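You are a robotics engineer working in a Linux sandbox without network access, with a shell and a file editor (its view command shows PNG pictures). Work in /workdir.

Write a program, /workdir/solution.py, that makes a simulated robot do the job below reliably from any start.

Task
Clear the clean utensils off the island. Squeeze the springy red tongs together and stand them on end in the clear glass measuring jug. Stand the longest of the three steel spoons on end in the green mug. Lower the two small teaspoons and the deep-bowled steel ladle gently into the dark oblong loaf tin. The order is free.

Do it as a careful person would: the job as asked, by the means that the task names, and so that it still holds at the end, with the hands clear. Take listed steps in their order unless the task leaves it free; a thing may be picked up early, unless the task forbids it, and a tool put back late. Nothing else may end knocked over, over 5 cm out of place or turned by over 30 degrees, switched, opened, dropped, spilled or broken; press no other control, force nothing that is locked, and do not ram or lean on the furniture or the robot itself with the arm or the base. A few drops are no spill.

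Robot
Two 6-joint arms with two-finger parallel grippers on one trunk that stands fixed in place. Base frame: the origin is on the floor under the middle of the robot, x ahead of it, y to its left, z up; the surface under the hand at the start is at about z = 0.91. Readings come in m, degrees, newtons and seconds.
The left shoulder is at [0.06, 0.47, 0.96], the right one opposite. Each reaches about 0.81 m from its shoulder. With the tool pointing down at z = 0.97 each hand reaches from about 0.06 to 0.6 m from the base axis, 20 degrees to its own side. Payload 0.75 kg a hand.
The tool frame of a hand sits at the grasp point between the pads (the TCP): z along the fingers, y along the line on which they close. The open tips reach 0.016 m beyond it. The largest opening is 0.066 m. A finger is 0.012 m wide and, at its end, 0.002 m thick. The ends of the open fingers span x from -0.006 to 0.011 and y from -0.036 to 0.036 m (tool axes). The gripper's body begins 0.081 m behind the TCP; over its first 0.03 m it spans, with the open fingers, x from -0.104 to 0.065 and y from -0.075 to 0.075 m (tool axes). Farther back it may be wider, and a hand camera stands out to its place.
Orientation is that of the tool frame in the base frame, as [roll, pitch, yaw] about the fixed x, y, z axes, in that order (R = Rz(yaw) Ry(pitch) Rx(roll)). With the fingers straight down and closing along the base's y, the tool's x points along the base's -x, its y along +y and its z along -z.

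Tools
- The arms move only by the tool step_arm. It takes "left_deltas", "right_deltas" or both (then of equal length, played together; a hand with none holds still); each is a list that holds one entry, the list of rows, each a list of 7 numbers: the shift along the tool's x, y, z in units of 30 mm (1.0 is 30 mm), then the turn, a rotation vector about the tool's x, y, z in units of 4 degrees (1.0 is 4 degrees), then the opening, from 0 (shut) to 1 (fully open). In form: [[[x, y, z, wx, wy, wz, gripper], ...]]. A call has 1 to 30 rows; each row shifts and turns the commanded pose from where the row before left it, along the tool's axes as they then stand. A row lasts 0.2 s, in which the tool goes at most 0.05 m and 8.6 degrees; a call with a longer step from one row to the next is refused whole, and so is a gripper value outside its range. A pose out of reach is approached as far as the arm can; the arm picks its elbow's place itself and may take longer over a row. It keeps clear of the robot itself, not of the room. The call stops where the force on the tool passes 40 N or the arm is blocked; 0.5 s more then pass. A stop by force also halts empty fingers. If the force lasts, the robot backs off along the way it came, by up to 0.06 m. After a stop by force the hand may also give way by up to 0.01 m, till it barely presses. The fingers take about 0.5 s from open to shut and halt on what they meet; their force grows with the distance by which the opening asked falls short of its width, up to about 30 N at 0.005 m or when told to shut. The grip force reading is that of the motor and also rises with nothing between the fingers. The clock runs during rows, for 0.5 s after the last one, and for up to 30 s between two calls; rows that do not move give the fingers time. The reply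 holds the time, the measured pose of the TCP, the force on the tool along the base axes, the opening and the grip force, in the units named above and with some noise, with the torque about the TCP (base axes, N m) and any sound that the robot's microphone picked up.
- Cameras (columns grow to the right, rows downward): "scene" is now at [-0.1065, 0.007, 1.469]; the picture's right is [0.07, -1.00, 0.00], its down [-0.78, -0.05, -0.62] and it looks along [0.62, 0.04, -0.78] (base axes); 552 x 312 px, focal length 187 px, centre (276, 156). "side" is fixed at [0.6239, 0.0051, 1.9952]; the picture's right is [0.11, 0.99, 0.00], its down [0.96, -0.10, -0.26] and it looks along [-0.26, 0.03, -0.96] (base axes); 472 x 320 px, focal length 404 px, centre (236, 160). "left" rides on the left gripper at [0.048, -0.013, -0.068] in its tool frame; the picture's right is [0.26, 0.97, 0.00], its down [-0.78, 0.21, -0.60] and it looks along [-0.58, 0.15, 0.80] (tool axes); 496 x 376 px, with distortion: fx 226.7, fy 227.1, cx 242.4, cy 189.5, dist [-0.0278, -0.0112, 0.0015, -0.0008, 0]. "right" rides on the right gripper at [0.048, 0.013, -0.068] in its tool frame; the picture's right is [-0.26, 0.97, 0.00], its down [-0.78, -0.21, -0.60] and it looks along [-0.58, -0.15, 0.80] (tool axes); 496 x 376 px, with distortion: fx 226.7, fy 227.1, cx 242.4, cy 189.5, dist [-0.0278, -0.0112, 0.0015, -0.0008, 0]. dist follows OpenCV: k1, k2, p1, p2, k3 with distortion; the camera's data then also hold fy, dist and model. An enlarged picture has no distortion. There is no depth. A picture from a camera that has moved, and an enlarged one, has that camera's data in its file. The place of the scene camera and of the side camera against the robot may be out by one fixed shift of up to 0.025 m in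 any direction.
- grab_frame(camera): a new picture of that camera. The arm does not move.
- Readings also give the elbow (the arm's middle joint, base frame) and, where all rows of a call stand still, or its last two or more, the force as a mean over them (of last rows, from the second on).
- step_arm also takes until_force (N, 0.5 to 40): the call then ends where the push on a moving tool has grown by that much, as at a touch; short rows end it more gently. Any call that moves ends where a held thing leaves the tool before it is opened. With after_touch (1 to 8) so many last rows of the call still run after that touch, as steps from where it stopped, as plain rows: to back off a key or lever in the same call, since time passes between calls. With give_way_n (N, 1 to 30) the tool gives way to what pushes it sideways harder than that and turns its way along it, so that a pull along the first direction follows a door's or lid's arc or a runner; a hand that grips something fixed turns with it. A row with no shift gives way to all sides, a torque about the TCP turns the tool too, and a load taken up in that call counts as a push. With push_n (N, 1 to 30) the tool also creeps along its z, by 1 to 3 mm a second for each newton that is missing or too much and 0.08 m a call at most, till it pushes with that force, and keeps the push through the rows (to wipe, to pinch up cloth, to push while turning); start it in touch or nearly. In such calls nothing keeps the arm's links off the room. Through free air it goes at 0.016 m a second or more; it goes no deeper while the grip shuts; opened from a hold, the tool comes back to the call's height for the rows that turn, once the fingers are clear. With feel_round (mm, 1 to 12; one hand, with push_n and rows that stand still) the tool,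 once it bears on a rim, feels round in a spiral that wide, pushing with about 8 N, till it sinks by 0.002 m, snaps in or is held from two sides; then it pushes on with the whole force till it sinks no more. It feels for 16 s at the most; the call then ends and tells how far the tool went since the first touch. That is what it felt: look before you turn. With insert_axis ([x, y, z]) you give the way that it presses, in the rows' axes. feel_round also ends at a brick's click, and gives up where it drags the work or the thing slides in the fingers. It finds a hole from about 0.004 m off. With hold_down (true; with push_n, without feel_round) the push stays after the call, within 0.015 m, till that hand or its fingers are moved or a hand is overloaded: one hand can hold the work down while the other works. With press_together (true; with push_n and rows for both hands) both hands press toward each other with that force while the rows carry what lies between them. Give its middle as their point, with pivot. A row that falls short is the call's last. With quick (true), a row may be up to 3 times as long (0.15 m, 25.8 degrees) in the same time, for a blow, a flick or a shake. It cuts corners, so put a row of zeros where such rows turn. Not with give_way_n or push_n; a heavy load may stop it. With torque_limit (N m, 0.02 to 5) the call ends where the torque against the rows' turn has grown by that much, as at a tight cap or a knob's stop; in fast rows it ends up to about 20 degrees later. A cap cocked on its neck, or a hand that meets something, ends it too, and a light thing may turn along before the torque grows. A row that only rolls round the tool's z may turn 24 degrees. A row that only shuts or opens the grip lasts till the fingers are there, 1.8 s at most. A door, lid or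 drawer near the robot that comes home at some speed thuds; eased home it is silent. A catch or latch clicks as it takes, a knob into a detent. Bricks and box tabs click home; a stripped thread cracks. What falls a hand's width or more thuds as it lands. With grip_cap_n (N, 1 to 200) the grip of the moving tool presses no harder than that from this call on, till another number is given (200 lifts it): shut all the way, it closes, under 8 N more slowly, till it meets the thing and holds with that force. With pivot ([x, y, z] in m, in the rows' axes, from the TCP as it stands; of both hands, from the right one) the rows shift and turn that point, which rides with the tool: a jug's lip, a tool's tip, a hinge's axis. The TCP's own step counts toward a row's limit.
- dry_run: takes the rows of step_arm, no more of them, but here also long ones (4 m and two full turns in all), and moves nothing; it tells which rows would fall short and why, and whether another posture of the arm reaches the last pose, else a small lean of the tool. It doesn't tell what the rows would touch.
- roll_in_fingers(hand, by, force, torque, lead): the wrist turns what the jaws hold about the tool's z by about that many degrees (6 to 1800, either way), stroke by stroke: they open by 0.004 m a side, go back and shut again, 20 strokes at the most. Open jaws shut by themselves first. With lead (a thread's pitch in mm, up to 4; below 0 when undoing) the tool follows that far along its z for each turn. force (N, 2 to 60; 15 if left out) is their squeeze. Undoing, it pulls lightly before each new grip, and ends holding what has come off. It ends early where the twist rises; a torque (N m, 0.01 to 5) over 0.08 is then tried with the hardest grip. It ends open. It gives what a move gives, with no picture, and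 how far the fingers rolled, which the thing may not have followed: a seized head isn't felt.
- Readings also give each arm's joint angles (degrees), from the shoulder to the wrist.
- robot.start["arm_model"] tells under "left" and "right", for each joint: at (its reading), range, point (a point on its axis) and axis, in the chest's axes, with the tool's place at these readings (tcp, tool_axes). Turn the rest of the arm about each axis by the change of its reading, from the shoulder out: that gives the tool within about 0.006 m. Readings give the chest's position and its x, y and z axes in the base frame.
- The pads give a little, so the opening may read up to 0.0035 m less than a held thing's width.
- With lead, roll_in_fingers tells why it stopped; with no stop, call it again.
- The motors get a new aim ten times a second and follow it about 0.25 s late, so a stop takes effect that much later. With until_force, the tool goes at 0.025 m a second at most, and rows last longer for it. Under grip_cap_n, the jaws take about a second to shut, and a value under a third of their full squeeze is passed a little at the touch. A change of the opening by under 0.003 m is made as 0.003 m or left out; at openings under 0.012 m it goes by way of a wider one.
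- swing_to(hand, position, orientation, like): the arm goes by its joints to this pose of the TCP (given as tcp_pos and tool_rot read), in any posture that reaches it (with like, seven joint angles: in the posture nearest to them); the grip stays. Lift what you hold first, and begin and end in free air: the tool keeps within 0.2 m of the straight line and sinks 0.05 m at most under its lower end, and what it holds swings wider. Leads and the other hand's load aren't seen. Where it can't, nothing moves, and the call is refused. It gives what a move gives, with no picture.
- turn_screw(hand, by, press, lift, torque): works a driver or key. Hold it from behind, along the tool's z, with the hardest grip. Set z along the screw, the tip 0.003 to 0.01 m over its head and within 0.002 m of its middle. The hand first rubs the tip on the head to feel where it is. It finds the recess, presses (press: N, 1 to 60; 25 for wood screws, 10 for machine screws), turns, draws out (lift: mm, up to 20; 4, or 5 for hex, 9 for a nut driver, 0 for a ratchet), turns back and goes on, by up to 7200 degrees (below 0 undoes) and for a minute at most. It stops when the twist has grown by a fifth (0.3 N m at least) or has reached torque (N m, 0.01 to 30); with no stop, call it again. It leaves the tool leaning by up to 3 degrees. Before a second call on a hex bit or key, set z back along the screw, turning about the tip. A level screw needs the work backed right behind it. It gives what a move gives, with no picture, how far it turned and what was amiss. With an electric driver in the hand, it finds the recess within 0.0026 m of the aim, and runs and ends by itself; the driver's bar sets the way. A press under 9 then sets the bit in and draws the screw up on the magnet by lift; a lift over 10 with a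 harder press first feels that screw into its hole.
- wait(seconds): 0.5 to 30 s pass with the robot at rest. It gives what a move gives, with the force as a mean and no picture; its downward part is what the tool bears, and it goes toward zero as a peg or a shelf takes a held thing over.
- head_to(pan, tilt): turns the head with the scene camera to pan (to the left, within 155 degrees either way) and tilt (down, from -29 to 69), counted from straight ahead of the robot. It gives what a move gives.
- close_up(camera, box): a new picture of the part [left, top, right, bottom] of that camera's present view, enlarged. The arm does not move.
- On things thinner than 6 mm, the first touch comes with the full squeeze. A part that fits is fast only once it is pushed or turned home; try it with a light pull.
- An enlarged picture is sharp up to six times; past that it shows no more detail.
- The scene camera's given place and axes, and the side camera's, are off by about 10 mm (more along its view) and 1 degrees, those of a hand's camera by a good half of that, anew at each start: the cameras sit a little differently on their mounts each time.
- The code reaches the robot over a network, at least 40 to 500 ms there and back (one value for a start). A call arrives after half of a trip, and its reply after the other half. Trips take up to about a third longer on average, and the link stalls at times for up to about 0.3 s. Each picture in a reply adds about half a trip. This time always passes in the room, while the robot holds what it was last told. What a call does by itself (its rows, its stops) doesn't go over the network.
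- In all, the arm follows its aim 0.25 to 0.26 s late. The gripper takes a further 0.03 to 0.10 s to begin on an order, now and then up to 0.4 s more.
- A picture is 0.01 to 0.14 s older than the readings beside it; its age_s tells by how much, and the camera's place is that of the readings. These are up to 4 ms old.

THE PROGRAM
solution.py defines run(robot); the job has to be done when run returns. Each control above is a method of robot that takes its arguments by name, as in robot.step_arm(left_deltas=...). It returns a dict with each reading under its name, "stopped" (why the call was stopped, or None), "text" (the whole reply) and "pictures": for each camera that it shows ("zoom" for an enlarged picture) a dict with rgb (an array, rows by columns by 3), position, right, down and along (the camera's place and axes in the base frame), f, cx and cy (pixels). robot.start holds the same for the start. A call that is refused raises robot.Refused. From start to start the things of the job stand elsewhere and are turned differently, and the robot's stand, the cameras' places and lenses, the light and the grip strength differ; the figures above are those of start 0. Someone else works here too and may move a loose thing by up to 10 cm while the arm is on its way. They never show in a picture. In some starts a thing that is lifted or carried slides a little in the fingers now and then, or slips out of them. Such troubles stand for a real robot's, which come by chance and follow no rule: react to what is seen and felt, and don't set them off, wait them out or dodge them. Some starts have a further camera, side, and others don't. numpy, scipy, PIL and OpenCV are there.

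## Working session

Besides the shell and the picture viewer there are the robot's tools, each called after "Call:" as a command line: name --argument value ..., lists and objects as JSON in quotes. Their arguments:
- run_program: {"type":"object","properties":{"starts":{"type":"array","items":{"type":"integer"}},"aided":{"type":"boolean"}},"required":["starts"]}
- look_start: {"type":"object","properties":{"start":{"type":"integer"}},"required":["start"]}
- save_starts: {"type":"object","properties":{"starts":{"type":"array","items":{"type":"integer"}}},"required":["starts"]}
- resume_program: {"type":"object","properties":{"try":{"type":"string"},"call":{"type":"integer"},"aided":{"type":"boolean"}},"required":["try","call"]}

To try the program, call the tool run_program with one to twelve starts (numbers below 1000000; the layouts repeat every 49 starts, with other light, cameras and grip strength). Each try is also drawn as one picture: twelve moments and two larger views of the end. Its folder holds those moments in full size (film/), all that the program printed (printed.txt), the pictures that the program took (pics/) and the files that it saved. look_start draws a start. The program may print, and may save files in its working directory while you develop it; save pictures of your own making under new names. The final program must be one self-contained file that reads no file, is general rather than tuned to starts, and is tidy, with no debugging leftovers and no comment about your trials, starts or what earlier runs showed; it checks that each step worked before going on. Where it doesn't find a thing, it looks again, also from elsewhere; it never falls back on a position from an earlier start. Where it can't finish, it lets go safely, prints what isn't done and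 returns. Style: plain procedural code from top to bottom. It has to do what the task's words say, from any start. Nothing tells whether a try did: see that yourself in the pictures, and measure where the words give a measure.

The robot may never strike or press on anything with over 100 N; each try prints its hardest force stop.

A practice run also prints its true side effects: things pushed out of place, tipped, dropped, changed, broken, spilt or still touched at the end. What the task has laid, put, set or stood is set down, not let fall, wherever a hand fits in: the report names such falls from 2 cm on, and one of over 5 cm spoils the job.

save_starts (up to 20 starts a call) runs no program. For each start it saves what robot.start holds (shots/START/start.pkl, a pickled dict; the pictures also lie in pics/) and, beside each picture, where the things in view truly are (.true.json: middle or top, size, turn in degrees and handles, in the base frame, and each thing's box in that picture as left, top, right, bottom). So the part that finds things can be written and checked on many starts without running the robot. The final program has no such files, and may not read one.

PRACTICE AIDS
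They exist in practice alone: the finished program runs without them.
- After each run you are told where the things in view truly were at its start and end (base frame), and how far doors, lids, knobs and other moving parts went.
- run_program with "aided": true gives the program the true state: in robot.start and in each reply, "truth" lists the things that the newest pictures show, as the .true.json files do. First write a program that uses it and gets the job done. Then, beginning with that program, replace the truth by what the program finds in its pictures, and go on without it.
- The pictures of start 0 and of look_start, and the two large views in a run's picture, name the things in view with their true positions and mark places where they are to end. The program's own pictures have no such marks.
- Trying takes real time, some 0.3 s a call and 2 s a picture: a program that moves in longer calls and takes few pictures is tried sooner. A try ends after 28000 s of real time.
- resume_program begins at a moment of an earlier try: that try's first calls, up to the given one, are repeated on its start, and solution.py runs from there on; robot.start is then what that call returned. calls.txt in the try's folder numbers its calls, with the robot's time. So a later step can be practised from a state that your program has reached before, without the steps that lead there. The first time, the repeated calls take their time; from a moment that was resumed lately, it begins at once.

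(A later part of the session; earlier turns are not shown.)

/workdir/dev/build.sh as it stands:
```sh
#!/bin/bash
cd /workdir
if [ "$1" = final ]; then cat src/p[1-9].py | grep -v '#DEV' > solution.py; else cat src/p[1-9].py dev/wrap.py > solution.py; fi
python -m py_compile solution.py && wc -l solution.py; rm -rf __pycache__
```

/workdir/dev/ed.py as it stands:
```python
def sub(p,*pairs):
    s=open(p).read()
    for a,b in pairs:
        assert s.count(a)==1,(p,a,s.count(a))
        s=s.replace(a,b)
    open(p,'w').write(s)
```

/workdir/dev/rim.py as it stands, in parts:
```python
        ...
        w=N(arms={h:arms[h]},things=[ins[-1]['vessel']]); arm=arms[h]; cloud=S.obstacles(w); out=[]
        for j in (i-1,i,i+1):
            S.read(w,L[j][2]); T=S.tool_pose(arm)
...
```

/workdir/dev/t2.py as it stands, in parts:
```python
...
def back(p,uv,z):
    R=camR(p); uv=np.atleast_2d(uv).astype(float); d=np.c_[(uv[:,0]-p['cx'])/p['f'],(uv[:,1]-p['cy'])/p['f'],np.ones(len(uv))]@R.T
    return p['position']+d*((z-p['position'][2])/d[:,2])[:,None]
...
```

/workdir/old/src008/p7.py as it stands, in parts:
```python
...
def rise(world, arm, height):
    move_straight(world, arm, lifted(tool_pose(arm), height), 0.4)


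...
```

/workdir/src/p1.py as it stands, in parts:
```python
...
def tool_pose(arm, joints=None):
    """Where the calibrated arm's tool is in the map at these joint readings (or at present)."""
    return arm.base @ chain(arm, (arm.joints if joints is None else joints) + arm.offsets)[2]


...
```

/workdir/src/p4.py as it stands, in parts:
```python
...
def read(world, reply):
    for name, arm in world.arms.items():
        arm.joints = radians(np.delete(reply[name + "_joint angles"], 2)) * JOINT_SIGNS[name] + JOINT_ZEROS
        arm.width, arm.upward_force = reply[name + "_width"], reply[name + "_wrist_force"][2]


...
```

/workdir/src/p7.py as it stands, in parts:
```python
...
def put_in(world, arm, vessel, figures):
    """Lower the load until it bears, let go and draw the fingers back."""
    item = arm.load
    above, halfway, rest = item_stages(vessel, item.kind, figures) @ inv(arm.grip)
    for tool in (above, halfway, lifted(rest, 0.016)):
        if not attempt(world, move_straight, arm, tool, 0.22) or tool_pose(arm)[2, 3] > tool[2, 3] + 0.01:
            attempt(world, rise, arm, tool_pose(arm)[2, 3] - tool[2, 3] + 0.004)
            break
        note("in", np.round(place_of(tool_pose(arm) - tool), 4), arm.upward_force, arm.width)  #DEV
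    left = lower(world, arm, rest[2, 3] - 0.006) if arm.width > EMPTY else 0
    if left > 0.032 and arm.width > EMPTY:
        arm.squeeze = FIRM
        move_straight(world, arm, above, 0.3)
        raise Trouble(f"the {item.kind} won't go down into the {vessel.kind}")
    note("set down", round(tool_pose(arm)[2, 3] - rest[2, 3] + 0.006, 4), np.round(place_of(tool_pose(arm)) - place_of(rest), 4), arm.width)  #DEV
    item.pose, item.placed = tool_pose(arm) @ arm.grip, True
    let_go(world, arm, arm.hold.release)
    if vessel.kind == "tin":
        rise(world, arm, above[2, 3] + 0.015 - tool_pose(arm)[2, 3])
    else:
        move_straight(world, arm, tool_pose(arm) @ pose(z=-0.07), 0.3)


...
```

View /workdir/runs/023_start111/film.png

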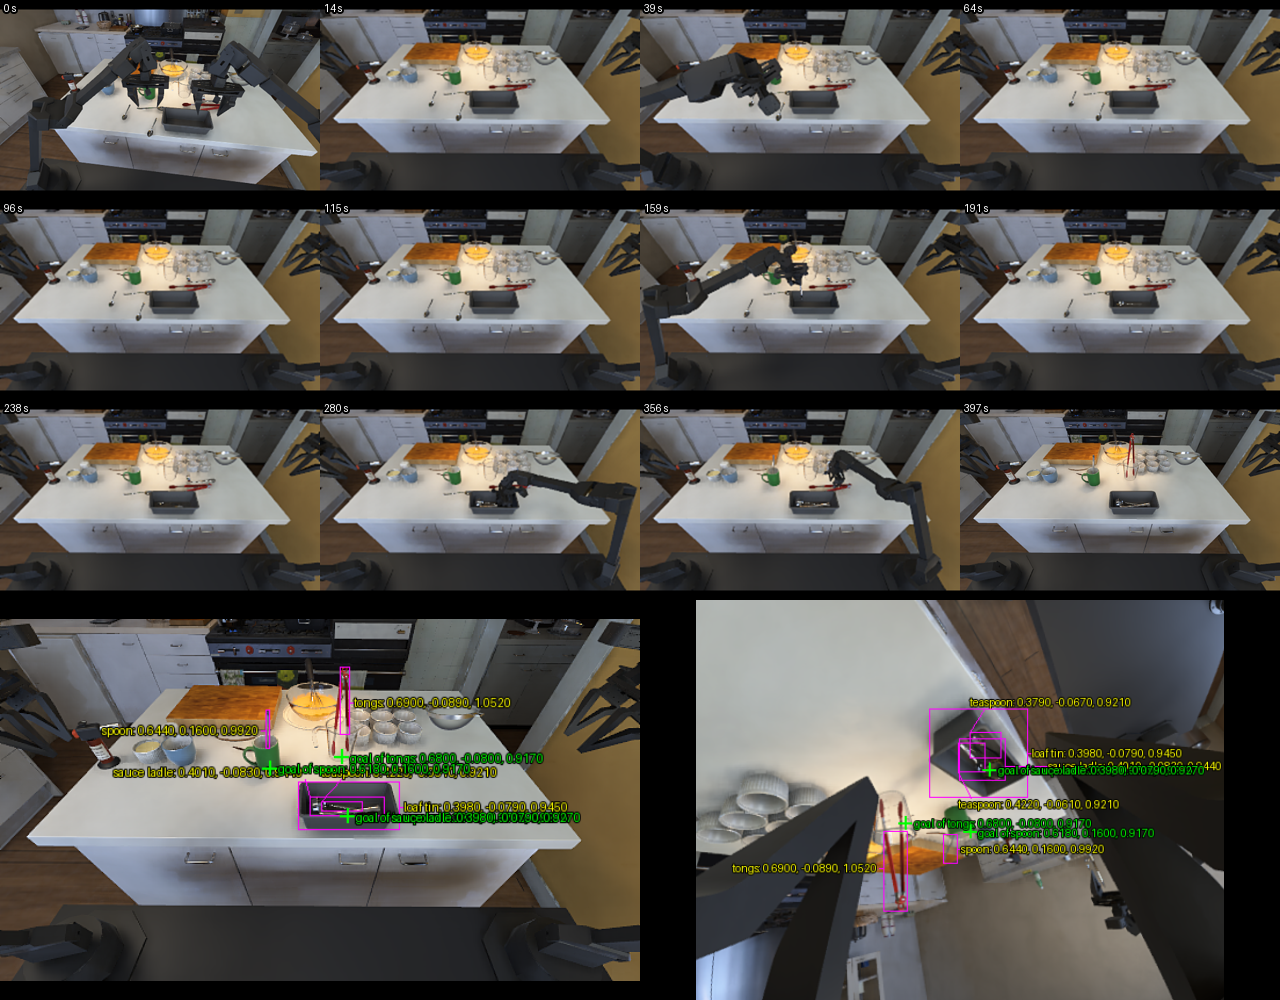

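```bash
cd /workdir && export OMP_NUM_THREADS=1 && python dev/au.py runs/024_* && python dev/rim.py runs/024_*; grep -v -E " (lower|sighting|find|there|way|sidestep) " runs/024_start111/notes.txt | cut -c1-170 | head -120
```

```text
024_start111 | falls tea 3 tea -1 lad 7 spo 15 ton 1 | 
024_start111 spoon left z0 1.0353 dz -0.0067 dir [ 0.8  -0.31 -0.52] gap [28. 16. 35.] way [16. 21. 26. 29. 33. 36. 42. 48.] moved [-0.056  0.021  0.035]
024_start111 tongs right z0 1.0735 dz -0.0050 dir [0.94 0.26 0.23] gap [22. 22. 35.] way [22. 24. 26. 28. 31. 35. 41. 48.] moved [-0.065 -0.019 -0.013]
7 tins [((0.77), array([ 0.409, -0.07 ,  0.913])), ((0.52), array([ 0.371, -0.07 ,  0.913])), ((0.42), array([ 0.367, -0.039,  0.918])), ((0.77), array([ 0.409, -0.07 ,  
8 level 0.78 0.0025
36 arm [ 0.3  0.1  0.4 -1.7 -1.2 -2.7] [ 0.0001  0.0037 -0.0118]
49 arm [-2.5  0.4 -0.5  5.1 -1.2 -3.3] [-0.0022 -0.0016 -0.0042]
49 plan teaspoon 5.7 1.6 ('left', 0, (-0.01), array([-18.,   3.,   2.]))
56 look 0.01 teaspoon 0.78 0 [ 0.0006 -0.0039  0.    ]
58 look 0.004 teaspoon 0.67 0 [0.0003 0.0005 0.    ]
59 down [ 0.0005 -0.002  -0.0012]
60 down [0.0003 0.0013 0.0018]
63 touch 0.0002 [ 0.0011  0.0012 -0.0018]
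64 shut 0.0056 [ 0.0007  0.0027 -0.001 ]
65 STOP stopped in row 5 (left hand): the held thing left the tool; the commanded pose is now the measured one
65 TROUBLE the left arm was stopped in row 5 (left hand): the held thing left the tool; the commanded pose is now the measured one
72 plan teaspoon 9.4 6.1 ('left', 0, (-0.014), array([-20.,  14.,  -0.]))
79 look 0.01 teaspoon 0.67 0 [ 0.0022 -0.0005  0.    ]
81 look 0.004 teaspoon 0.67 0 [-0.0021  0.0007  0.    ]
82 down [-0.001  -0.0011 -0.0005]
83 down [ 0.0011 -0.0014  0.0045]
86 touch 0.0007 [ 0.0019  0.     -0.0016]
87 shut 0.0053 [-0.0001 -0.0003 -0.002 ]
90 held teaspoon -1.45 0.0018 1.33 0.92 [ 1. -1. -3.  2. -1.]
90 held teaspoon 1.45 0.0018 1.02 0.62 [ 1.  3. -4.  2.  2.]
90 placing 3.7 [ 0.012 -0.016  0.037 -0.117  3.151]
93 held teaspoon -1.45 0.0018 0.94 0.9 [-1.  1. -2.  1.  0.]
93 held teaspoon 1.45 0.0018 0.65 0.43 [ 10.  -1.  -0. -23.   0.]
94 in [ 0.0005  0.     -0.0022] 4.6 0.0018
95 in [-0.0007  0.0005  0.0029] 0.3 0.0018
96 in [ 0.0009 -0.0009  0.0001] 1.9 0.0018
99 relieved 0.0026 11.6
99 set down 0.0078 [0.0022 0.0005 0.0018] 0.0026
103 inside teaspoon 0.82 [ 0.     0.     0.038 -0.433 -0.28 ]
107 plan teaspoon 6.1 1.6 ('left', 0, (-0.013), array([-19.,  -0.,  -1.]))
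114 look 0.01 teaspoon 0.78 0 [-0.0001 -0.0038  0.    ]
116 look 0.004 teaspoon 0.74 0 [0.0007 0.0004 0.    ]
117 down [-0.0019 -0.0009 -0.0011]
118 down [0.0009 0.0005 0.0018]
121 touch -0.0001 [ 0.0019  0.002  -0.0021]
122 shut 0.0058 [ 0.0003 -0.0001 -0.0001]
125 held teaspoon 0 0.0058 1.41 1.31 [-1.  2.  1. -1.  0.]
125 placing 3.6 [0.009 0.014 0.028 0.003 3.137]
128 held teaspoon 0 0.0057 1.2 1.19 [ 1.  0. -1. -0. -0.]
129 in [-0.0009  0.003  -0.0055] 1.7 0.0057
130 in [-0.0001 -0.0033  0.0014] -7.3 0.0057
131 in [ 0.0022  0.0039 -0.0003] 6.6 0.0057
135 relieved 0.0053 6.7
135 set down 0.0074 [0.0029 0.0004 0.0014] 0.0062
139 inside teaspoon 0.88 [ 0.006 -0.007  0.02  -0.203  0.063]
143 plan ladle 5.1 4.5 ('right', 0, (-0.023), array([-19.,  -7.,  -2.]))
150 look 0.01 ladle 0.69 0 [-0.0017  0.0017  0.    ]
152 look 0.004 ladle 0.68 0 [ 0.0004 -0.0003  0.    ]
153 down [0.0003 0.0018 0.0036]
154 down [-0.0019 -0.0007 -0.003 ]
158 relieved 0.002 8.5
158 touch 0.0013 [ 0.0014 -0.0016 -0.001 ]
159 shut 0.0132 [-0.0004 -0.     -0.0011]
162 held ladle 0 0.0132 1.11 1.01 [-0.  2.  0.  0.  2.]
162 placing 0.3 [0. 0. 0. 0. 0.]
165 held ladle 0 0.0132 1.09 0.96 [-6. -1.  1.  0. -0.]
166 in [-0.0025  0.0018 -0.0004] -7.3 0.0132
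167 in [0.0016 0.0012 0.0011] 6.3 0.0132
168 in [ 0.0011 -0.0009  0.0005] 4.9 0.0132
172 relieved 0.0081 6.9
172 set down 0.014 [0.0016 0.001  0.008 ] 0.0135
176 inside ladle 0.61 [-0.016  0.011 -0.083  0.434 -0.042]
180 plan spoon 1.4 0.4 ('left', 1, (-0.029), array([-4.,  2., -1.]))
187 look 0.01 spoon 0.68 0 [0.0006 0.0006 0.    ]
189 look 0.004 spoon 0.74 0 [ 0.0004 -0.0062  0.    ]
190 down [-0.0016 -0.0017  0.0016]
191 down [ 0.0005 -0.0001 -0.0007]
194 touch 0.0009 [ 0.0009  0.0001 -0.001 ]
195 shut 0.0084 [-0.0005  0.     -0.0015]
196 STOP stopped in row 6 (left hand): the held thing left the tool; the commanded pose is now the measured one
196 TROUBLE the left arm was stopped in row 6 (left hand): the held thing left the tool; the commanded pose is now the measured one
203 plan spoon 1.4 0.4 ('left', 1, (-0.03), array([-3.,  1., -1.]))
210 look 0.01 spoon 0.68 0 [-0.0007 -0.0014  0.    ]
212 look 0.004 spoon 0.74 0 [ 0.0009 -0.0035  0.    ]
213 down [ 0.0003 -0.0025  0.0048]
214 down [-0.001   0.0015 -0.0041]
216 touch 0.0004 [-0.0006  0.0016 -0.0019]
217 shut 0.0087 [-0.002  -0.0009 -0.0005]
220 held spoon 0 0.0087 1.35 0.41 [-2. -1.  4. 15. -0.]
220 placing 6.0 [-0.356  0.228 -0.009]
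223 held spoon 0 0.0087 1.26 1.0 [-2. -1.  3.  2.  2.]
224 in [-0.0026 -0.0046  0.005 ] -1.0 0.0087
225 in [ 0.0024  0.0053 -0.0026] 7.1 0.0087
226 in [-0.0013 -0.0008  0.0003] 2.7 0.0087
232 relieved 0.0087 1.1
232 set down 0.0023 [-0.001  -0.0015 -0.0037] 0.0091
237 inside spoon 0.58 [6.489 0.322 0.066]
240 plan tongs 16.5 1.7 ('right', 0, (-0.018), array([ 5., -4., -2.]))
247 look 0.01 tongs 0.88 0 [-0.0075  0.0051  0.    ]
249 look 0.004 tongs 0.87 0 [ 0.0026 -0.0014  0.    ]
250 down [0.0005 0.0016 0.0005]
251 down [ 0.0005 -0.0004  0.0022]
253 touch -0.0005 [ 0.0018 -0.0013  0.0044]
254 shut 0.0116 [-0.0002  0.0003 -0.001 ]
257 held tongs 0 0.0116 0.92 0.78 [ 2.  3. -1.  2. -0.]
257 placing 13.2 [0.228 0.03  0.016]
260 held tongs 0 0.0114 0.85 0.55 [ -6.   1.   1. -11.   0.]
260 placing 9.2 [ 0.258 -0.21  -0.002]
263 held tongs 0 0.0116 0.92 0.8 [1. 2. 1. 4. 0.]
264 in [ 0.0004 -0.0012 -0.0009] 5.1 0.0116
265 in [ 0.0012 -0.0015  0.0009] 5.8 0.0116
266 in [-0.0022  0.0039  0.0003] 4.7 0.0116
271 relieved 0.0124 3.4
271 set down 0.0107 [-0.0038  0.0043  0.0047] 0.0116
277 inside tongs 0.91 [ 2.779  0.402 -0.069]
280 cpu 89.985290921
```

```bash
cd /workdir && python - <<'E'
exec(open('dev/ed.py').read())
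sub('src/p7.py',('''    if vessel.kind == "tin":
        rise(world, arm, above[2, 3] + 0.015 - tool_pose(arm)[2, 3])
    else:
        move_straight''','''    if vessel.kind == "tin":
        rise(world, arm, above[2, 3] + 0.015 - tool_pose(arm)[2, 3])
    else:
        rise(world, arm, 0.012)
        move_straight'''),
('"""Lower the load until it bears, let go and draw the fingers back."""','"""Lower the load until it bears, let go and draw the fingers back, clear of the rim."""'))
E
sed -i 's/for j in (i-1,i,i+1):/for j in (i-1,i+1,i+2):/' dev/rim.py; dev/build.sh
```

```text
1513 solution.py
```

Call:
run_program --starts '[117,118,119,120,133,144]' --aided true

```text
start 117: the program ran to its end; ended at 371 s after 232 calls; force stops 0; side effects: none; picture: runs/025_start117/film.png
truly, at the start (base frame, m): tongs middle [0.405, -0.185, 0.925], turned 90.0 degrees; measuring jug top [0.605, -0.004, 0.917], turned 10.0 degrees; spoon middle [0.403, 0.202, 0.919], turned 84.0 degrees; mug top [0.545, 0.137, 0.917], turned 93.0 degrees; teaspoon middle [0.46, 0.19, 0.917], turned -90.0 degrees; loaf tin middle [0.282, -0.05, 0.945], turned 91.0 degrees; teaspoon middle [0.279, 0.225, 0.917], turned 155.0 degrees; sauce ladle middle [0.514, -0.273, 0.94], turned -100.0 degrees; mug middle [0.544, 0.155, 0.957], turned 93.0 degrees; measuring jug middle [0.582, -0.008, 0.969], turned 10.0 degrees; split vanilla pod middle [0.605, 0.229, 0.912], turned -98.0 degrees
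truly, at the end (base frame, m): tongs middle [0.627, -0.013, 1.053], turned 178.0 degrees; measuring jug top [0.605, -0.004, 0.917], turned 10.0 degrees; spoon middle [0.561, 0.116, 0.992], turned 126.0 degrees; mug top [0.545, 0.137, 0.917], turned 93.0 degrees; teaspoon middle [0.264, -0.052, 0.921], turned -89.0 degrees; loaf tin middle [0.283, -0.05, 0.945], turned 91.0 degrees; teaspoon middle [0.309, -0.05, 0.921], turned 92.0 degrees; sauce ladle middle [0.288, -0.048, 0.944], turned -88.0 degrees; sugar bowl middle [0.545, 0.45, 0.946], turned -90.0 degrees; torch gas knob middle [0.525, 0.695, 1.058], turned to 0.0 degrees (shut 0.0, open 90.0); baked custard middle [0.56, 0.565, 0.934], turned -60.0 degrees; kitchen torch middle [0.535, 0.669, 0.98], turned -70.0 degrees
truly, parts that move: torch gas knob turns from 0 (shut) to 90 (open) degrees: 0 at the start, 0 to 0 on the way, 0 at the end; torch igniter slides from 0 (shut) to 5 (open) mm: -0 at the start, -0 to -0 on the way, -0 at the end; kitchen timer dial turns from 0 (shut) to 355 (open) degrees: 0 at the start, 0 to 0 on the way, 0 at the end

start 118: the program ran to its end; ended at 470 s after 253 calls; force stops 0; side effects: none; picture: runs/025_start118/film.png
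truly, at the start (base frame, m): tongs middle [0.409, -0.196, 0.925], turned -88.0 degrees; measuring jug top [0.58, -0.13, 0.917], turned -90.0 degrees; spoon middle [0.335, 0.085, 0.919], turned -162.0 degrees; mug top [0.608, 0.041, 0.917], turned 142.0 degrees; teaspoon middle [0.469, 0.04, 0.917], turned 80.0 degrees; loaf tin middle [0.3, -0.13, 0.945], turned -90.0 degrees; teaspoon middle [0.352, 0.236, 0.917], turned -22.0 degrees; sauce ladle middle [0.529, -0.318, 0.94], turned -109.0 degrees; torch gas knob middle [0.525, 0.645, 1.058], turned to 0.0 degrees (shut 0.0, open 90.0); kitchen torch middle [0.534, 0.619, 0.98], turned -70.0 degrees; sugar bowl middle [0.545, 0.4, 0.946], turned -90.0 degrees; baked custard middle [0.56, 0.515, 0.934], turned -60.0 degrees; measuring jug middle [0.58, -0.107, 0.969], turned -90.0 degrees; kitchen timer dial middle [0.665, 0.48, 0.958], turned to 0.0 degrees (shut 0.0, open 355.0); kitchen timer middle [0.665, 0.48, 0.927], turned -100.0 degrees; ramekin middle [0.668, -0.197, 0.934], turned 12.0 degrees
truly, at the end (base frame, m): tongs middle [0.616, -0.104, 1.049], turned -130.0 degrees; measuring jug top [0.58, -0.13, 0.917], turned -90.0 degrees; spoon middle [0.634, 0.034, 0.992], turned 163.0 degrees; mug top [0.608, 0.041, 0.917], turned 142.0 degrees; teaspoon middle [0.273, -0.13, 0.921], turned 93.0 degrees; loaf tin middle [0.299, -0.13, 0.945], turned -89.0 degrees; teaspoon middle [0.329, -0.121, 0.921], turned -92.0 degrees; sauce ladle middle [0.287, -0.124, 0.941], turned -91.0 degrees; torch gas knob middle [0.525, 0.645, 1.058], turned to 0.0 degrees (shut 0.0, open 90.0); sugar bowl middle [0.545, 0.4, 0.946], turned -90.0 degrees; kitchen torch middle [0.534, 0.619, 0.98], turned -70.0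 degrees; baked custard middle [0.56, 0.515, 0.934], turned -60.0 degrees; kitchen timer dial middle [0.665, 0.48, 0.958], turned to 0.0 degrees (shut 0.0, open 355.0)
truly, parts that move: torch gas knob turns from 0 (shut) to 90 (open) degrees: 0 at the start, 0 to 0 on the way, 0 at the end; kitchen timer dial turns from 0 (shut) to 355 (open) degrees: 0 at the start, 0 to 0 on the way, 0 at the end

start 119: the program ran to its end; ended at 451 s after 311 calls; force stops 0; side effects: none; picture: runs/025_start119/film.png
truly, at the start (base frame, m): tongs middle [0.405, -0.285, 0.925], turned 90.0 degrees; measuring jug top [0.58, -0.18, 0.917], turned -90.0 degrees; spoon middle [0.39, 0.03, 0.919], turned -90.0 degrees; mug top [0.634, -0.002, 0.917], turned 44.0 degrees; teaspoon middle [0.504, 0.145, 0.917], turned -134.0 degrees; loaf tin middle [0.3, -0.18, 0.945], turned -90.0 degrees; teaspoon middle [0.299, 0.051, 0.917], turned 49.0 degrees; sauce ladle middle [0.521, -0.358, 0.94], turned 72.0 degrees; torch gas knob middle [0.525, 0.595, 1.058], turned to 0.0 degrees (shut 0.0, open 90.0); torch igniter middle [0.514, 0.625, 1.03], slid to -0.0 (shut 0.0, open 0.005); kitchen torch middle [0.534, 0.569, 0.98], turned -70.0 degrees; baked custard middle [0.56, 0.465, 0.934], turned -60.0 degrees; sugar bowl middle [0.545, 0.35, 0.946], turned -90.0 degrees; measuring jug middle [0.58, -0.157, 0.969], turned -90.0 degrees; kitchen timer dial middle [0.665, 0.43, 0.958], turned to 0.0 degrees (shut 0.0, open 355.0); kitchen timer middle [0.665, 0.43, 0.927], turned -100.0 degrees
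truly, at the end (base frame, m): tongs middle [0.623, -0.183, 1.05], turned -171.0 degrees; measuring jug top [0.58, -0.18, 0.917], turned -90.0 degrees; spoon middle [0.661, -0.006, 0.993], turned 163.0 degrees; mug top [0.634, -0.002, 0.917], turned 44.0 degrees; teaspoon middle [0.282, -0.159, 0.921], turned -85.0 degrees; loaf tin middle [0.299, -0.18, 0.945], turned -90.0 degrees; teaspoon middle [0.314, -0.182, 0.921], turned 85.0 degrees; sauce ladle middle [0.293, -0.181, 0.936], turned 88.0 degrees; torch gas knob middle [0.525, 0.595, 1.058], turned to 0.0 degrees (shut 0.0, open 90.0); torch igniter middle [0.514, 0.625, 1.03], slid to -0.0 (shut 0.0, open 0.005); kitchen torch middle [0.534, 0.569, 0.98], turned -70.0 degrees; sugar bowl middle [0.545, 0.35, 0.946], turned -90.0 degrees; baked custard middle [0.56, 0.465, 0.934], turned -60.0 degrees
truly, parts that move: torch gas knob turns from 0 (shut) to 90 (open) degrees: 0 at the start, 0 to 0 on the way, 0 at the end; torch igniter slides from 0 (shut) to 5 (open) mm: -0 at the start, -0 to -0 on the way, -0 at the end; kitchen timer dial turns from 0 (shut) to 355 (open) degrees: 0 at the start, 0 to 0 on the way, 0 at the end
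Setback: there is no sign of the ladle at the mapped place.
Setback: the fingers aren't holding the ladle.
Setback: the fingers aren't holding the ladle.
Setback: there is no sign of the ladle at the mapped place.

start 120: the program ran to its end; ended at 392 s after 254 calls; force stops 0; side effects: none; picture: runs/025_start120/film.png
truly, at the start (base frame, m): tongs middle [0.466, -0.124, 0.925], turned 90.0 degrees; measuring jug top [0.58, -0.08, 0.917], turned -90.0 degrees; spoon middle [0.326, 0.142, 0.919], turned -8.0 degrees; mug top [0.557, 0.2, 0.917], turned 35.0 degrees; teaspoon middle [0.554, 0.096, 0.917], turned -12.0 degrees; loaf tin middle [0.277, -0.105, 0.945], turned 87.0 degrees; teaspoon middle [0.36, 0.276, 0.917], turned -20.0 degrees; sauce ladle middle [0.53, -0.28, 0.94], turned 90.0 degrees; measuring jug middle [0.58, -0.057, 0.969], turned -90.0 degrees; mug middle [0.572, 0.21, 0.957], turned 35.0 degrees; split vanilla pod middle [0.605, 0.229, 0.912], turned -98.0 degrees
truly, at the end (base frame, m): tongs middle [0.624, -0.073, 1.049], turned -156.0 degrees; measuring jug top [0.58, -0.08, 0.917], turned -90.0 degrees; spoon middle [0.576, 0.182, 0.993], turned 132.0 degrees; mug top [0.557, 0.2, 0.917], turned 35.0 degrees; teaspoon middle [0.259, -0.108, 0.921], turned -93.0 degrees; loaf tin middle [0.275, -0.105, 0.945], turned 87.0 degrees; teaspoon middle [0.311, -0.102, 0.921], turned -97.0 degrees; sauce ladle middle [0.277, -0.109, 0.944], turned 90.0 degrees; sugar bowl middle [0.545, 0.45, 0.946], turned -90.0 degrees; baked custard middle [0.56, 0.565, 0.934], turned -60.0 degrees; kitchen torch middle [0.535, 0.669, 0.98], turned -70.0 degrees; mug middle [0.571, 0.211, 0.957], turned 35.0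 degrees
truly, parts that move: torch gas knob turns from 0 (shut) to 90 (open) degrees: 0 at the start, 0 to 0 on the way, 0 at the end; torch igniter slides from 0 (shut) to 5 (open) mm: -0 at the start, -0 to -0 on the way, -0 at the end; kitchen timer dial turns from 0 (shut) to 355 (open) degrees: 0 at the start, 0 to 0 on the way, 0 at the end

start 133: the program ran to its end; ended at 367 s after 245 calls; force stops 0; side effects: none; picture: runs/025_start133/film.png
truly, at the start (base frame, m): tongs middle [0.405, -0.185, 0.925], turned 90.0 degrees; measuring jug top [0.58, -0.08, 0.917], turned -90.0 degrees; spoon middle [0.381, 0.185, 0.919], turned 88.0 degrees; mug top [0.47, 0.145, 0.917], turned -65.0 degrees; teaspoon middle [0.499, 0.233, 0.917], turned 179.0 degrees; loaf tin middle [0.3, -0.08, 0.945], turned -90.0 degrees; teaspoon middle [0.319, 0.305, 0.917], turned 83.0 degrees; sauce ladle middle [0.52, -0.363, 0.94], turned 73.0 degrees; mug middle [0.478, 0.129, 0.957], turned -65.0 degrees; measuring jug middle [0.58, -0.057, 0.969], turned -90.0 degrees; split vanilla pod middle [0.605, 0.229, 0.912], turned -98.0 degrees
truly, at the end (base frame, m): tongs middle [0.624, -0.077, 1.049], turned -161.0 degrees; measuring jug top [0.58, -0.08, 0.917], turned -90.0 degrees; spoon middle [0.487, 0.124, 0.993], turned 128.0 degrees; mug top [0.47, 0.145, 0.917], turned -65.0 degrees; teaspoon middle [0.277, -0.084, 0.921], turned -88.0 degrees; loaf tin middle [0.301, -0.08, 0.945], turned -90.0 degrees; teaspoon middle [0.32, -0.082, 0.921], turned -89.0 degrees; sauce ladle middle [0.308, -0.085, 0.943], turned 87.0 degrees; torch gas knob middle [0.525, 0.695, 1.058], turned to 0.0 degrees (shut 0.0, open 90.0); sugar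 bowl middle [0.545, 0.45, 0.946], turned -90.0 degrees; kitchen torch middle [0.535, 0.669, 0.98], turned -70.0 degrees; baked custard middle [0.56, 0.565, 0.934], turned -60.0 degrees
truly, parts that move: torch gas knob turns from 0 (shut) to 90 (open) degrees: 0 at the start, 0 to 0 on the way, 0 at the end; torch igniter slides from 0 (shut) to 5 (open) mm: -0 at the start, -0 to -0 on the way, -0 at the end; kitchen timer dial turns from 0 (shut) to 355 (open) degrees: 0 at the start, 0 to 0 on the way, 0 at the end

start 144: the program ran to its end; ended at 341 s after 229 calls; force stops 0; side effects: none; picture: runs/025_start144/film.png
truly, at the start (base frame, m): tongs middle [0.444, -0.184, 0.925], turned 91.0 degrees; measuring jug top [0.581, 0.059, 0.917], turned 94.0 degrees; spoon middle [0.455, 0.116, 0.919], turned 89.0 degrees; mug top [0.564, 0.222, 0.917], turned -91.0 degrees; teaspoon middle [0.483, 0.378, 0.917], turned -11.0 degrees; loaf tin middle [0.329, -0.108, 0.945], turned -86.0 degrees; teaspoon middle [0.328, 0.28, 0.917], turned -102.0 degrees; sauce ladle middle [0.566, -0.204, 0.94], turned 90.0 degrees; mug middle [0.564, 0.204, 0.957], turned -91.0 degrees; measuring jug middle [0.583, 0.036, 0.969], turned 94.0 degrees; split vanilla pod middle [0.655, 0.279, 0.912], turned -98.0 degrees
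truly, at the end (base frame, m): tongs middle [0.6, 0.05, 1.053], turned 180.0 degrees; measuring jug top [0.581, 0.059, 0.917], turned 94.0 degrees; spoon middle [0.583, 0.203, 0.993], turned 139.0 degrees; mug top [0.564, 0.222, 0.917], turned -91.0 degrees; teaspoon middle [0.354, -0.094, 0.921], turned 96.0 degrees; loaf tin middle [0.327, -0.109, 0.945], turned -86.0 degrees; teaspoon middle [0.306, -0.105, 0.921], turned -89.0 degrees; sauce ladle middle [0.324, -0.116, 0.942], turned 99.0 degrees; sugar bowl middle [0.595, 0.5, 0.946], turned -90.0 degrees
truly, parts that move: torch gas knob turns from 0 (shut) to 90 (open) degrees: 0 at the start, 0 to 0 on the way, 0 at the end; kitchen timer dial turns from 0 (shut) to 355 (open) degrees: 0 at the start, 0 to 0 on the way, 0 at the end
```

```bash
cd /workdir && export OMP_NUM_THREADS=1 && python dev/au.py runs/025_* && python dev/rim.py runs/025_*; awk '/plan ladle/{p=1} /inside ladle/{print; p=0} p' runs/025_start119/notes.txt | grep -v -E " (lower|sighting|way|sidestep) " | cut -c1-170 | head -120
```

```text
025_start117 | falls tea 1 tea 0 lad 0 spo 8 ton 0 | 
025_start118 | falls tea 1 tea 0 lad 5 spo 12 ton 3 | 
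025_start119 | falls tea 0 tea 1 spo 16 ton 2 lad 3 | 
025_start120 | falls tea 0 tea 1 lad 0 spo 6 ton 4 | 
025_start133 | falls tea 0 tea 1 lad 2 spo 8 ton 3 | 
025_start144 | falls tea 0 tea 1 lad 3 spo 5 ton 0 | 
025_start117 spoon left z0 1.0278 dz 0.0148 dir [ 0.51 -0.75 -0.41] gap [ 8. 19. 35.] way [23. 27. 32. 37. 42. 45. 48. 51.] moved [-0.036  0.052  0.028]
025_start117 tongs right z0 1.0666 dz 0.0076 dir [ 0.87  0.47 -0.17] gap [24. 26. 35.] way [35. 37. 40. 42. 44. 47. 49. 52.] moved [-0.061 -0.03   0.014]
025_start118 spoon left z0 1.0287 dz 0.0090 dir [ 0.92 -0.32 -0.2 ] gap [ 8. 15. 35.] way [18. 21. 23. 26. 28. 31. 34. 36.] moved [-0.063  0.025  0.016]
025_start118 tongs right z0 1.0630 dz 0.0102 dir [ 0.56  0.75 -0.34] gap [24. 32. 35.] way [35. 39. 44. 49. 53. 56. 59. 62.] moved [-0.038 -0.054  0.027]
025_start119 spoon left z0 1.0356 dz 0.0008 dir [ 0.92 -0.4   0.04] gap [ 7. 11. 28.] way [11. 13. 15. 17. 19. 21. 23. 28.] moved [-0.061  0.029  0.   ]
025_start119 tongs right z0 1.0751 dz 0.0064 dir [ 0.82  0.26 -0.51] gap [35. 35. 35.] way [41. 47. 53. 59. 65. 70. 75. 79.] moved [-0.057 -0.015  0.037]
025_start120 spoon left z0 1.0342 dz 0.0107 dir [ 0.62 -0.64 -0.45] gap [14. 23. 35.] way [25. 30. 35. 41. 46. 50. 54. 57.] moved [-0.044  0.043  0.033]
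025_start120 tongs right z0 1.0856 dz 0.0038 dir [ 0.84  0.41 -0.35] gap [35. 35. 35.] way [50. 54. 59. 62. 66. 69. 72. 76.] moved [-0.059 -0.024  0.026]
025_start133 spoon left z0 1.0381 dz 0.0053 dir [ 0.51 -0.74 -0.43] gap [18. 22. 35.] way [24. 28. 33. 38. 43. 46. 50. 53.] moved [-0.036  0.052  0.03 ]
025_start133 tongs right z0 1.0711 dz 0.0084 dir [ 0.85  0.38 -0.38] gap [35. 35. 35.] way [41. 46. 51. 55. 59. 62. 66. 70.] moved [-0.061 -0.026  0.03 ]
025_start144 spoon left z0 1.0249 dz 0.0048 dir [ 0.64 -0.66 -0.39] gap [ 6. 10. 35.] way [10. 15. 20. 26. 29. 32. 35. 38.] moved [-0.046  0.045  0.028]
025_start144 tongs right z0 1.0610 dz 0.0084 dir [0.9  0.44 0.02] gap [ 6. 14. 33.] way [18. 20. 22. 24. 26. 28. 31. 33.] moved [-0.062 -0.029  0.   ]
122 plan ladle 0.3 0.0 ('right', 1, (-0.012), array([0., 0., 0.]))
129 look 0.01 ladle 0.77 0 [0.0011 0.0028 0.    ]
131 look 0.004 ladle 0.64 0 [ 0.0621 -0.0102  0.    ]
131 TROUBLE there is no sign of the ladle at the mapped place
136 there tin 0.76 1.0 0.0022
136 there mug 0.88 1.0 0.0005
136 there tongs 0.93 0.64 0.0022
136 there jug 0.68 1.0 0.0013
136 there spoon 0.7 0.88 0.0004
137 find ladle None [(0.54), (0.54), (0.54), (0.44)] [(0.61)] (array([ 0.567, -0.403,  0.91 ]), -0.7)
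137 plan ladle 0.7 0.1 ('right', 1, (-0.018), array([-3., -0.,  0.]))
144 look 0.01 ladle 0.64 -1.45 [-0.0176 -0.0031  0.    ]
146 look 0.004 ladle 0.63 -1.45 [ 0.0005 -0.0017  0.    ]
147 down [ 0.0012 -0.0042 -0.0002]
148 down [-0.0008  0.0041  0.0007]
152 relieved 0.0052 7.3
152 touch 0.0045 [-0.0005  0.0041  0.0026]
153 shut 0.0 [ 0.0004 -0.0007 -0.    ]
153 TROUBLE the fingers aren't holding the ladle
159 there tin 0.77 1.0 0.0014
159 there mug 0.88 1.0 0.0006
159 there tongs 0.92 0.64 0.0021
159 there jug 0.68 1.0 0.0012
159 there spoon 0.71 0.88 0.0002
159 there ladle 0.41 1.0 0.0051
159 plan spoon 13.3 2.6 ('left', 0, (-0.033), array([13.,  9., -1.]))
166 look 0.01 spoon 0.74 0 [-0.0019 -0.0046  0.    ]
168 look 0.004 spoon 0.79 0 [ 0.0013 -0.0006  0.    ]
169 down [ 0.001  -0.0001  0.0013]
170 down [ 0.0002 -0.0004 -0.0007]
173 touch -0.0025 [ 0.0004  0.0005 -0.0047]
174 shut 0.0084 [0. 0. 0.]
178 held spoon 0 0.0084 1.11 0.89 [-6. -1. -0.  1. -1.]
178 placing 14.8 [-0.412  0.201 -0.022]
181 held spoon 0 0.0084 0.95 0.64 [-3. -1.  5. -0.  1.]
181 there mug 0.91 0.92 0.0004
182 in [ 0.0007 -0.0005  0.0002] -6.8 0.0084
183 in [-0.0006  0.0009  0.0024] 4.0 0.0084
184 in [ 0.0002 -0.0002 -0.001 ] 3.4 0.0084
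189 relieved 0.0092 3.9
189 set down 0.0075 [-0.0001  0.0015  0.0015] 0.0089
196 inside spoon 0.47 [ 3.842 -0.188 -0.087]
199 there tin 0.8 1.0 0.0021
199 there tongs 0.93 0.64 0.0007
199 there jug 0.68 1.0 0.0013
199 there ladle 0.42 1.0 0.0048
199 plan tongs 2.2 1.5 ('right', 1, (-0.021), array([-12.,   3.,   2.]))
206 look 0.01 tongs 0.68 0 [-0.0029  0.0023  0.    ]
208 look 0.004 tongs 0.67 0 [-0.0013 -0.      0.    ]
209 down [ 0.0019 -0.0031 -0.0008]
210 down [-0.0014  0.0039  0.0003]
212 touch -0.0013 [-0.0015  0.0039  0.0037]
213 shut 0.0116 [ 0.0003  0.0001 -0.0007]
216 held tongs 0 0.0116 1.02 0.95 [ 5. -1. -1. -1.  0.]
216 placing 0.9 [ 0.242  0.262 -0.   ]
219 held tongs 0 0.0113 1.02 0.76 [-6.  0.  0.  6. -0.]
219 there jug 0.64 1.0 0.001
219 placing 0.2 [0.31 0.26 0.  ]
222 held tongs 0 0.0113 1.08 1.02 [-2.  1.  1.  0.  0.]
222 there jug 0.62 1.0 0.0019
223 in [ 0.002  -0.0047 -0.004 ] -11.9 0.0113
224 in [0.0019 0.0025 0.0071] 5.7 0.0113
225 in [ 0.0005 -0.0014 -0.0004] 6.8 0.0113
229 relieved 0.01 3.0
229 set down 0.0151 [ 0.0028 -0.0009  0.0091] 0.0113
235 inside tongs 0.89 [ 6.188  0.055 -0.005]
238 there tin 0.84 1.0 0.0017
238 there ladle 0.42 1.0 0.0061
238 plan ladle 0.6 0.2 ('right', 1, (-0.03), array([-5.,  1.,  1.]))
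245 look 0.01 ladle 0.6 -1.45 [-0.001  0.004  0.   ]
247 look 0.004 ladle 0.63 -1.45 [-0.0014 -0.0026  0.    ]
248 down [-0.0018  0.0013 -0.0014]
249 down [ 0.0009 -0.0015  0.0011]
253 relieved 0.005 8.6
253 touch 0.0043 [ 0.0003 -0.0012  0.002 ]
254 shut 0.0008 [ 0.0008 -0.0015 -0.0004]
255 TROUBLE the fingers aren't holding the ladle
260 there tin 0.84 1.0 0.0017
261 find ladle None [(0.46), (0.45), (0.43), (0.39)] [(0.56)] (array([ 0.572, -0.445,  0.91 ]), -0.7)
261 plan ladle 1.0 0.2 ('right', 1, (-0.009), array([-3., -1., -1.]))
268 look 0.01 ladle 0.59 -0.7 [-0.0045  0.0051  0.    ]
270 look 0.004 ladle 0.63 -0.7 [0.0027 0.0103 0.    ]
270 TROUBLE there is no sign of the ladle at the mapped place
275 there tin 0.84 1.0 0.0018
276 find ladle None [(0.46), (0.45), (0.44), (0.39)] [(0.61)] (array([ 0.572, -0.445,  0.91 ]), -0.7)
276 plan ladle 0.7 0.1 ('right', 1, (-0.014), array([-3., -0., -0.]))
283 look 0.01 ladle 0.63 -0.7 [-0.0033  0.0042  0.    ]
285 look 0.004 ladle 0.61 -0.7 [0.0013 0.0088 0.    ]
286 down [ 0.0006 -0.0025 -0.0024]
287 down [-0.0003  0.0031 -0.0002]
291 relieved 0.0048 10.3
291 touch 0.005 [0.     0.0034 0.0029]
292 shut 0.0057 [-0.0017  0.0006  0.0005]
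295 held ladle -1.45 0.0019 1.23 1.07 [-7. -2.  1.  1. -0.]
295 held ladle 1.45 0.0019 0.72 0.66 [-4. -1.  1.  2. -0.]
295 placing 1.2 [ 0.     0.001 -0.003 -0.077 -0.002]
298 held ladle -1.45 0.0019 1.13 1.0 [-2.  2.  1. -1.  0.]
298 held ladle 1.45 0.0019 0.48 0.4 [ -2.   2.  -0. -17.   0.]
298 there tin 0.75 0.83 0.0023
299 in [-0.0009  0.0003 -0.0015] -8.5 0.0019
300 in [0.0012 0.0013 0.0012] 7.1 0.0019
301 in [-0.0011 -0.0002  0.0001] 7.7 0.0019
304 relieved 0.0043 8.1
304 set down 0.015 [-0.0006  0.0013  0.009 ] 0.0024
308 inside ladle 0.49 [ 0.016 -0.036  0.058  0.333  0.162]
```

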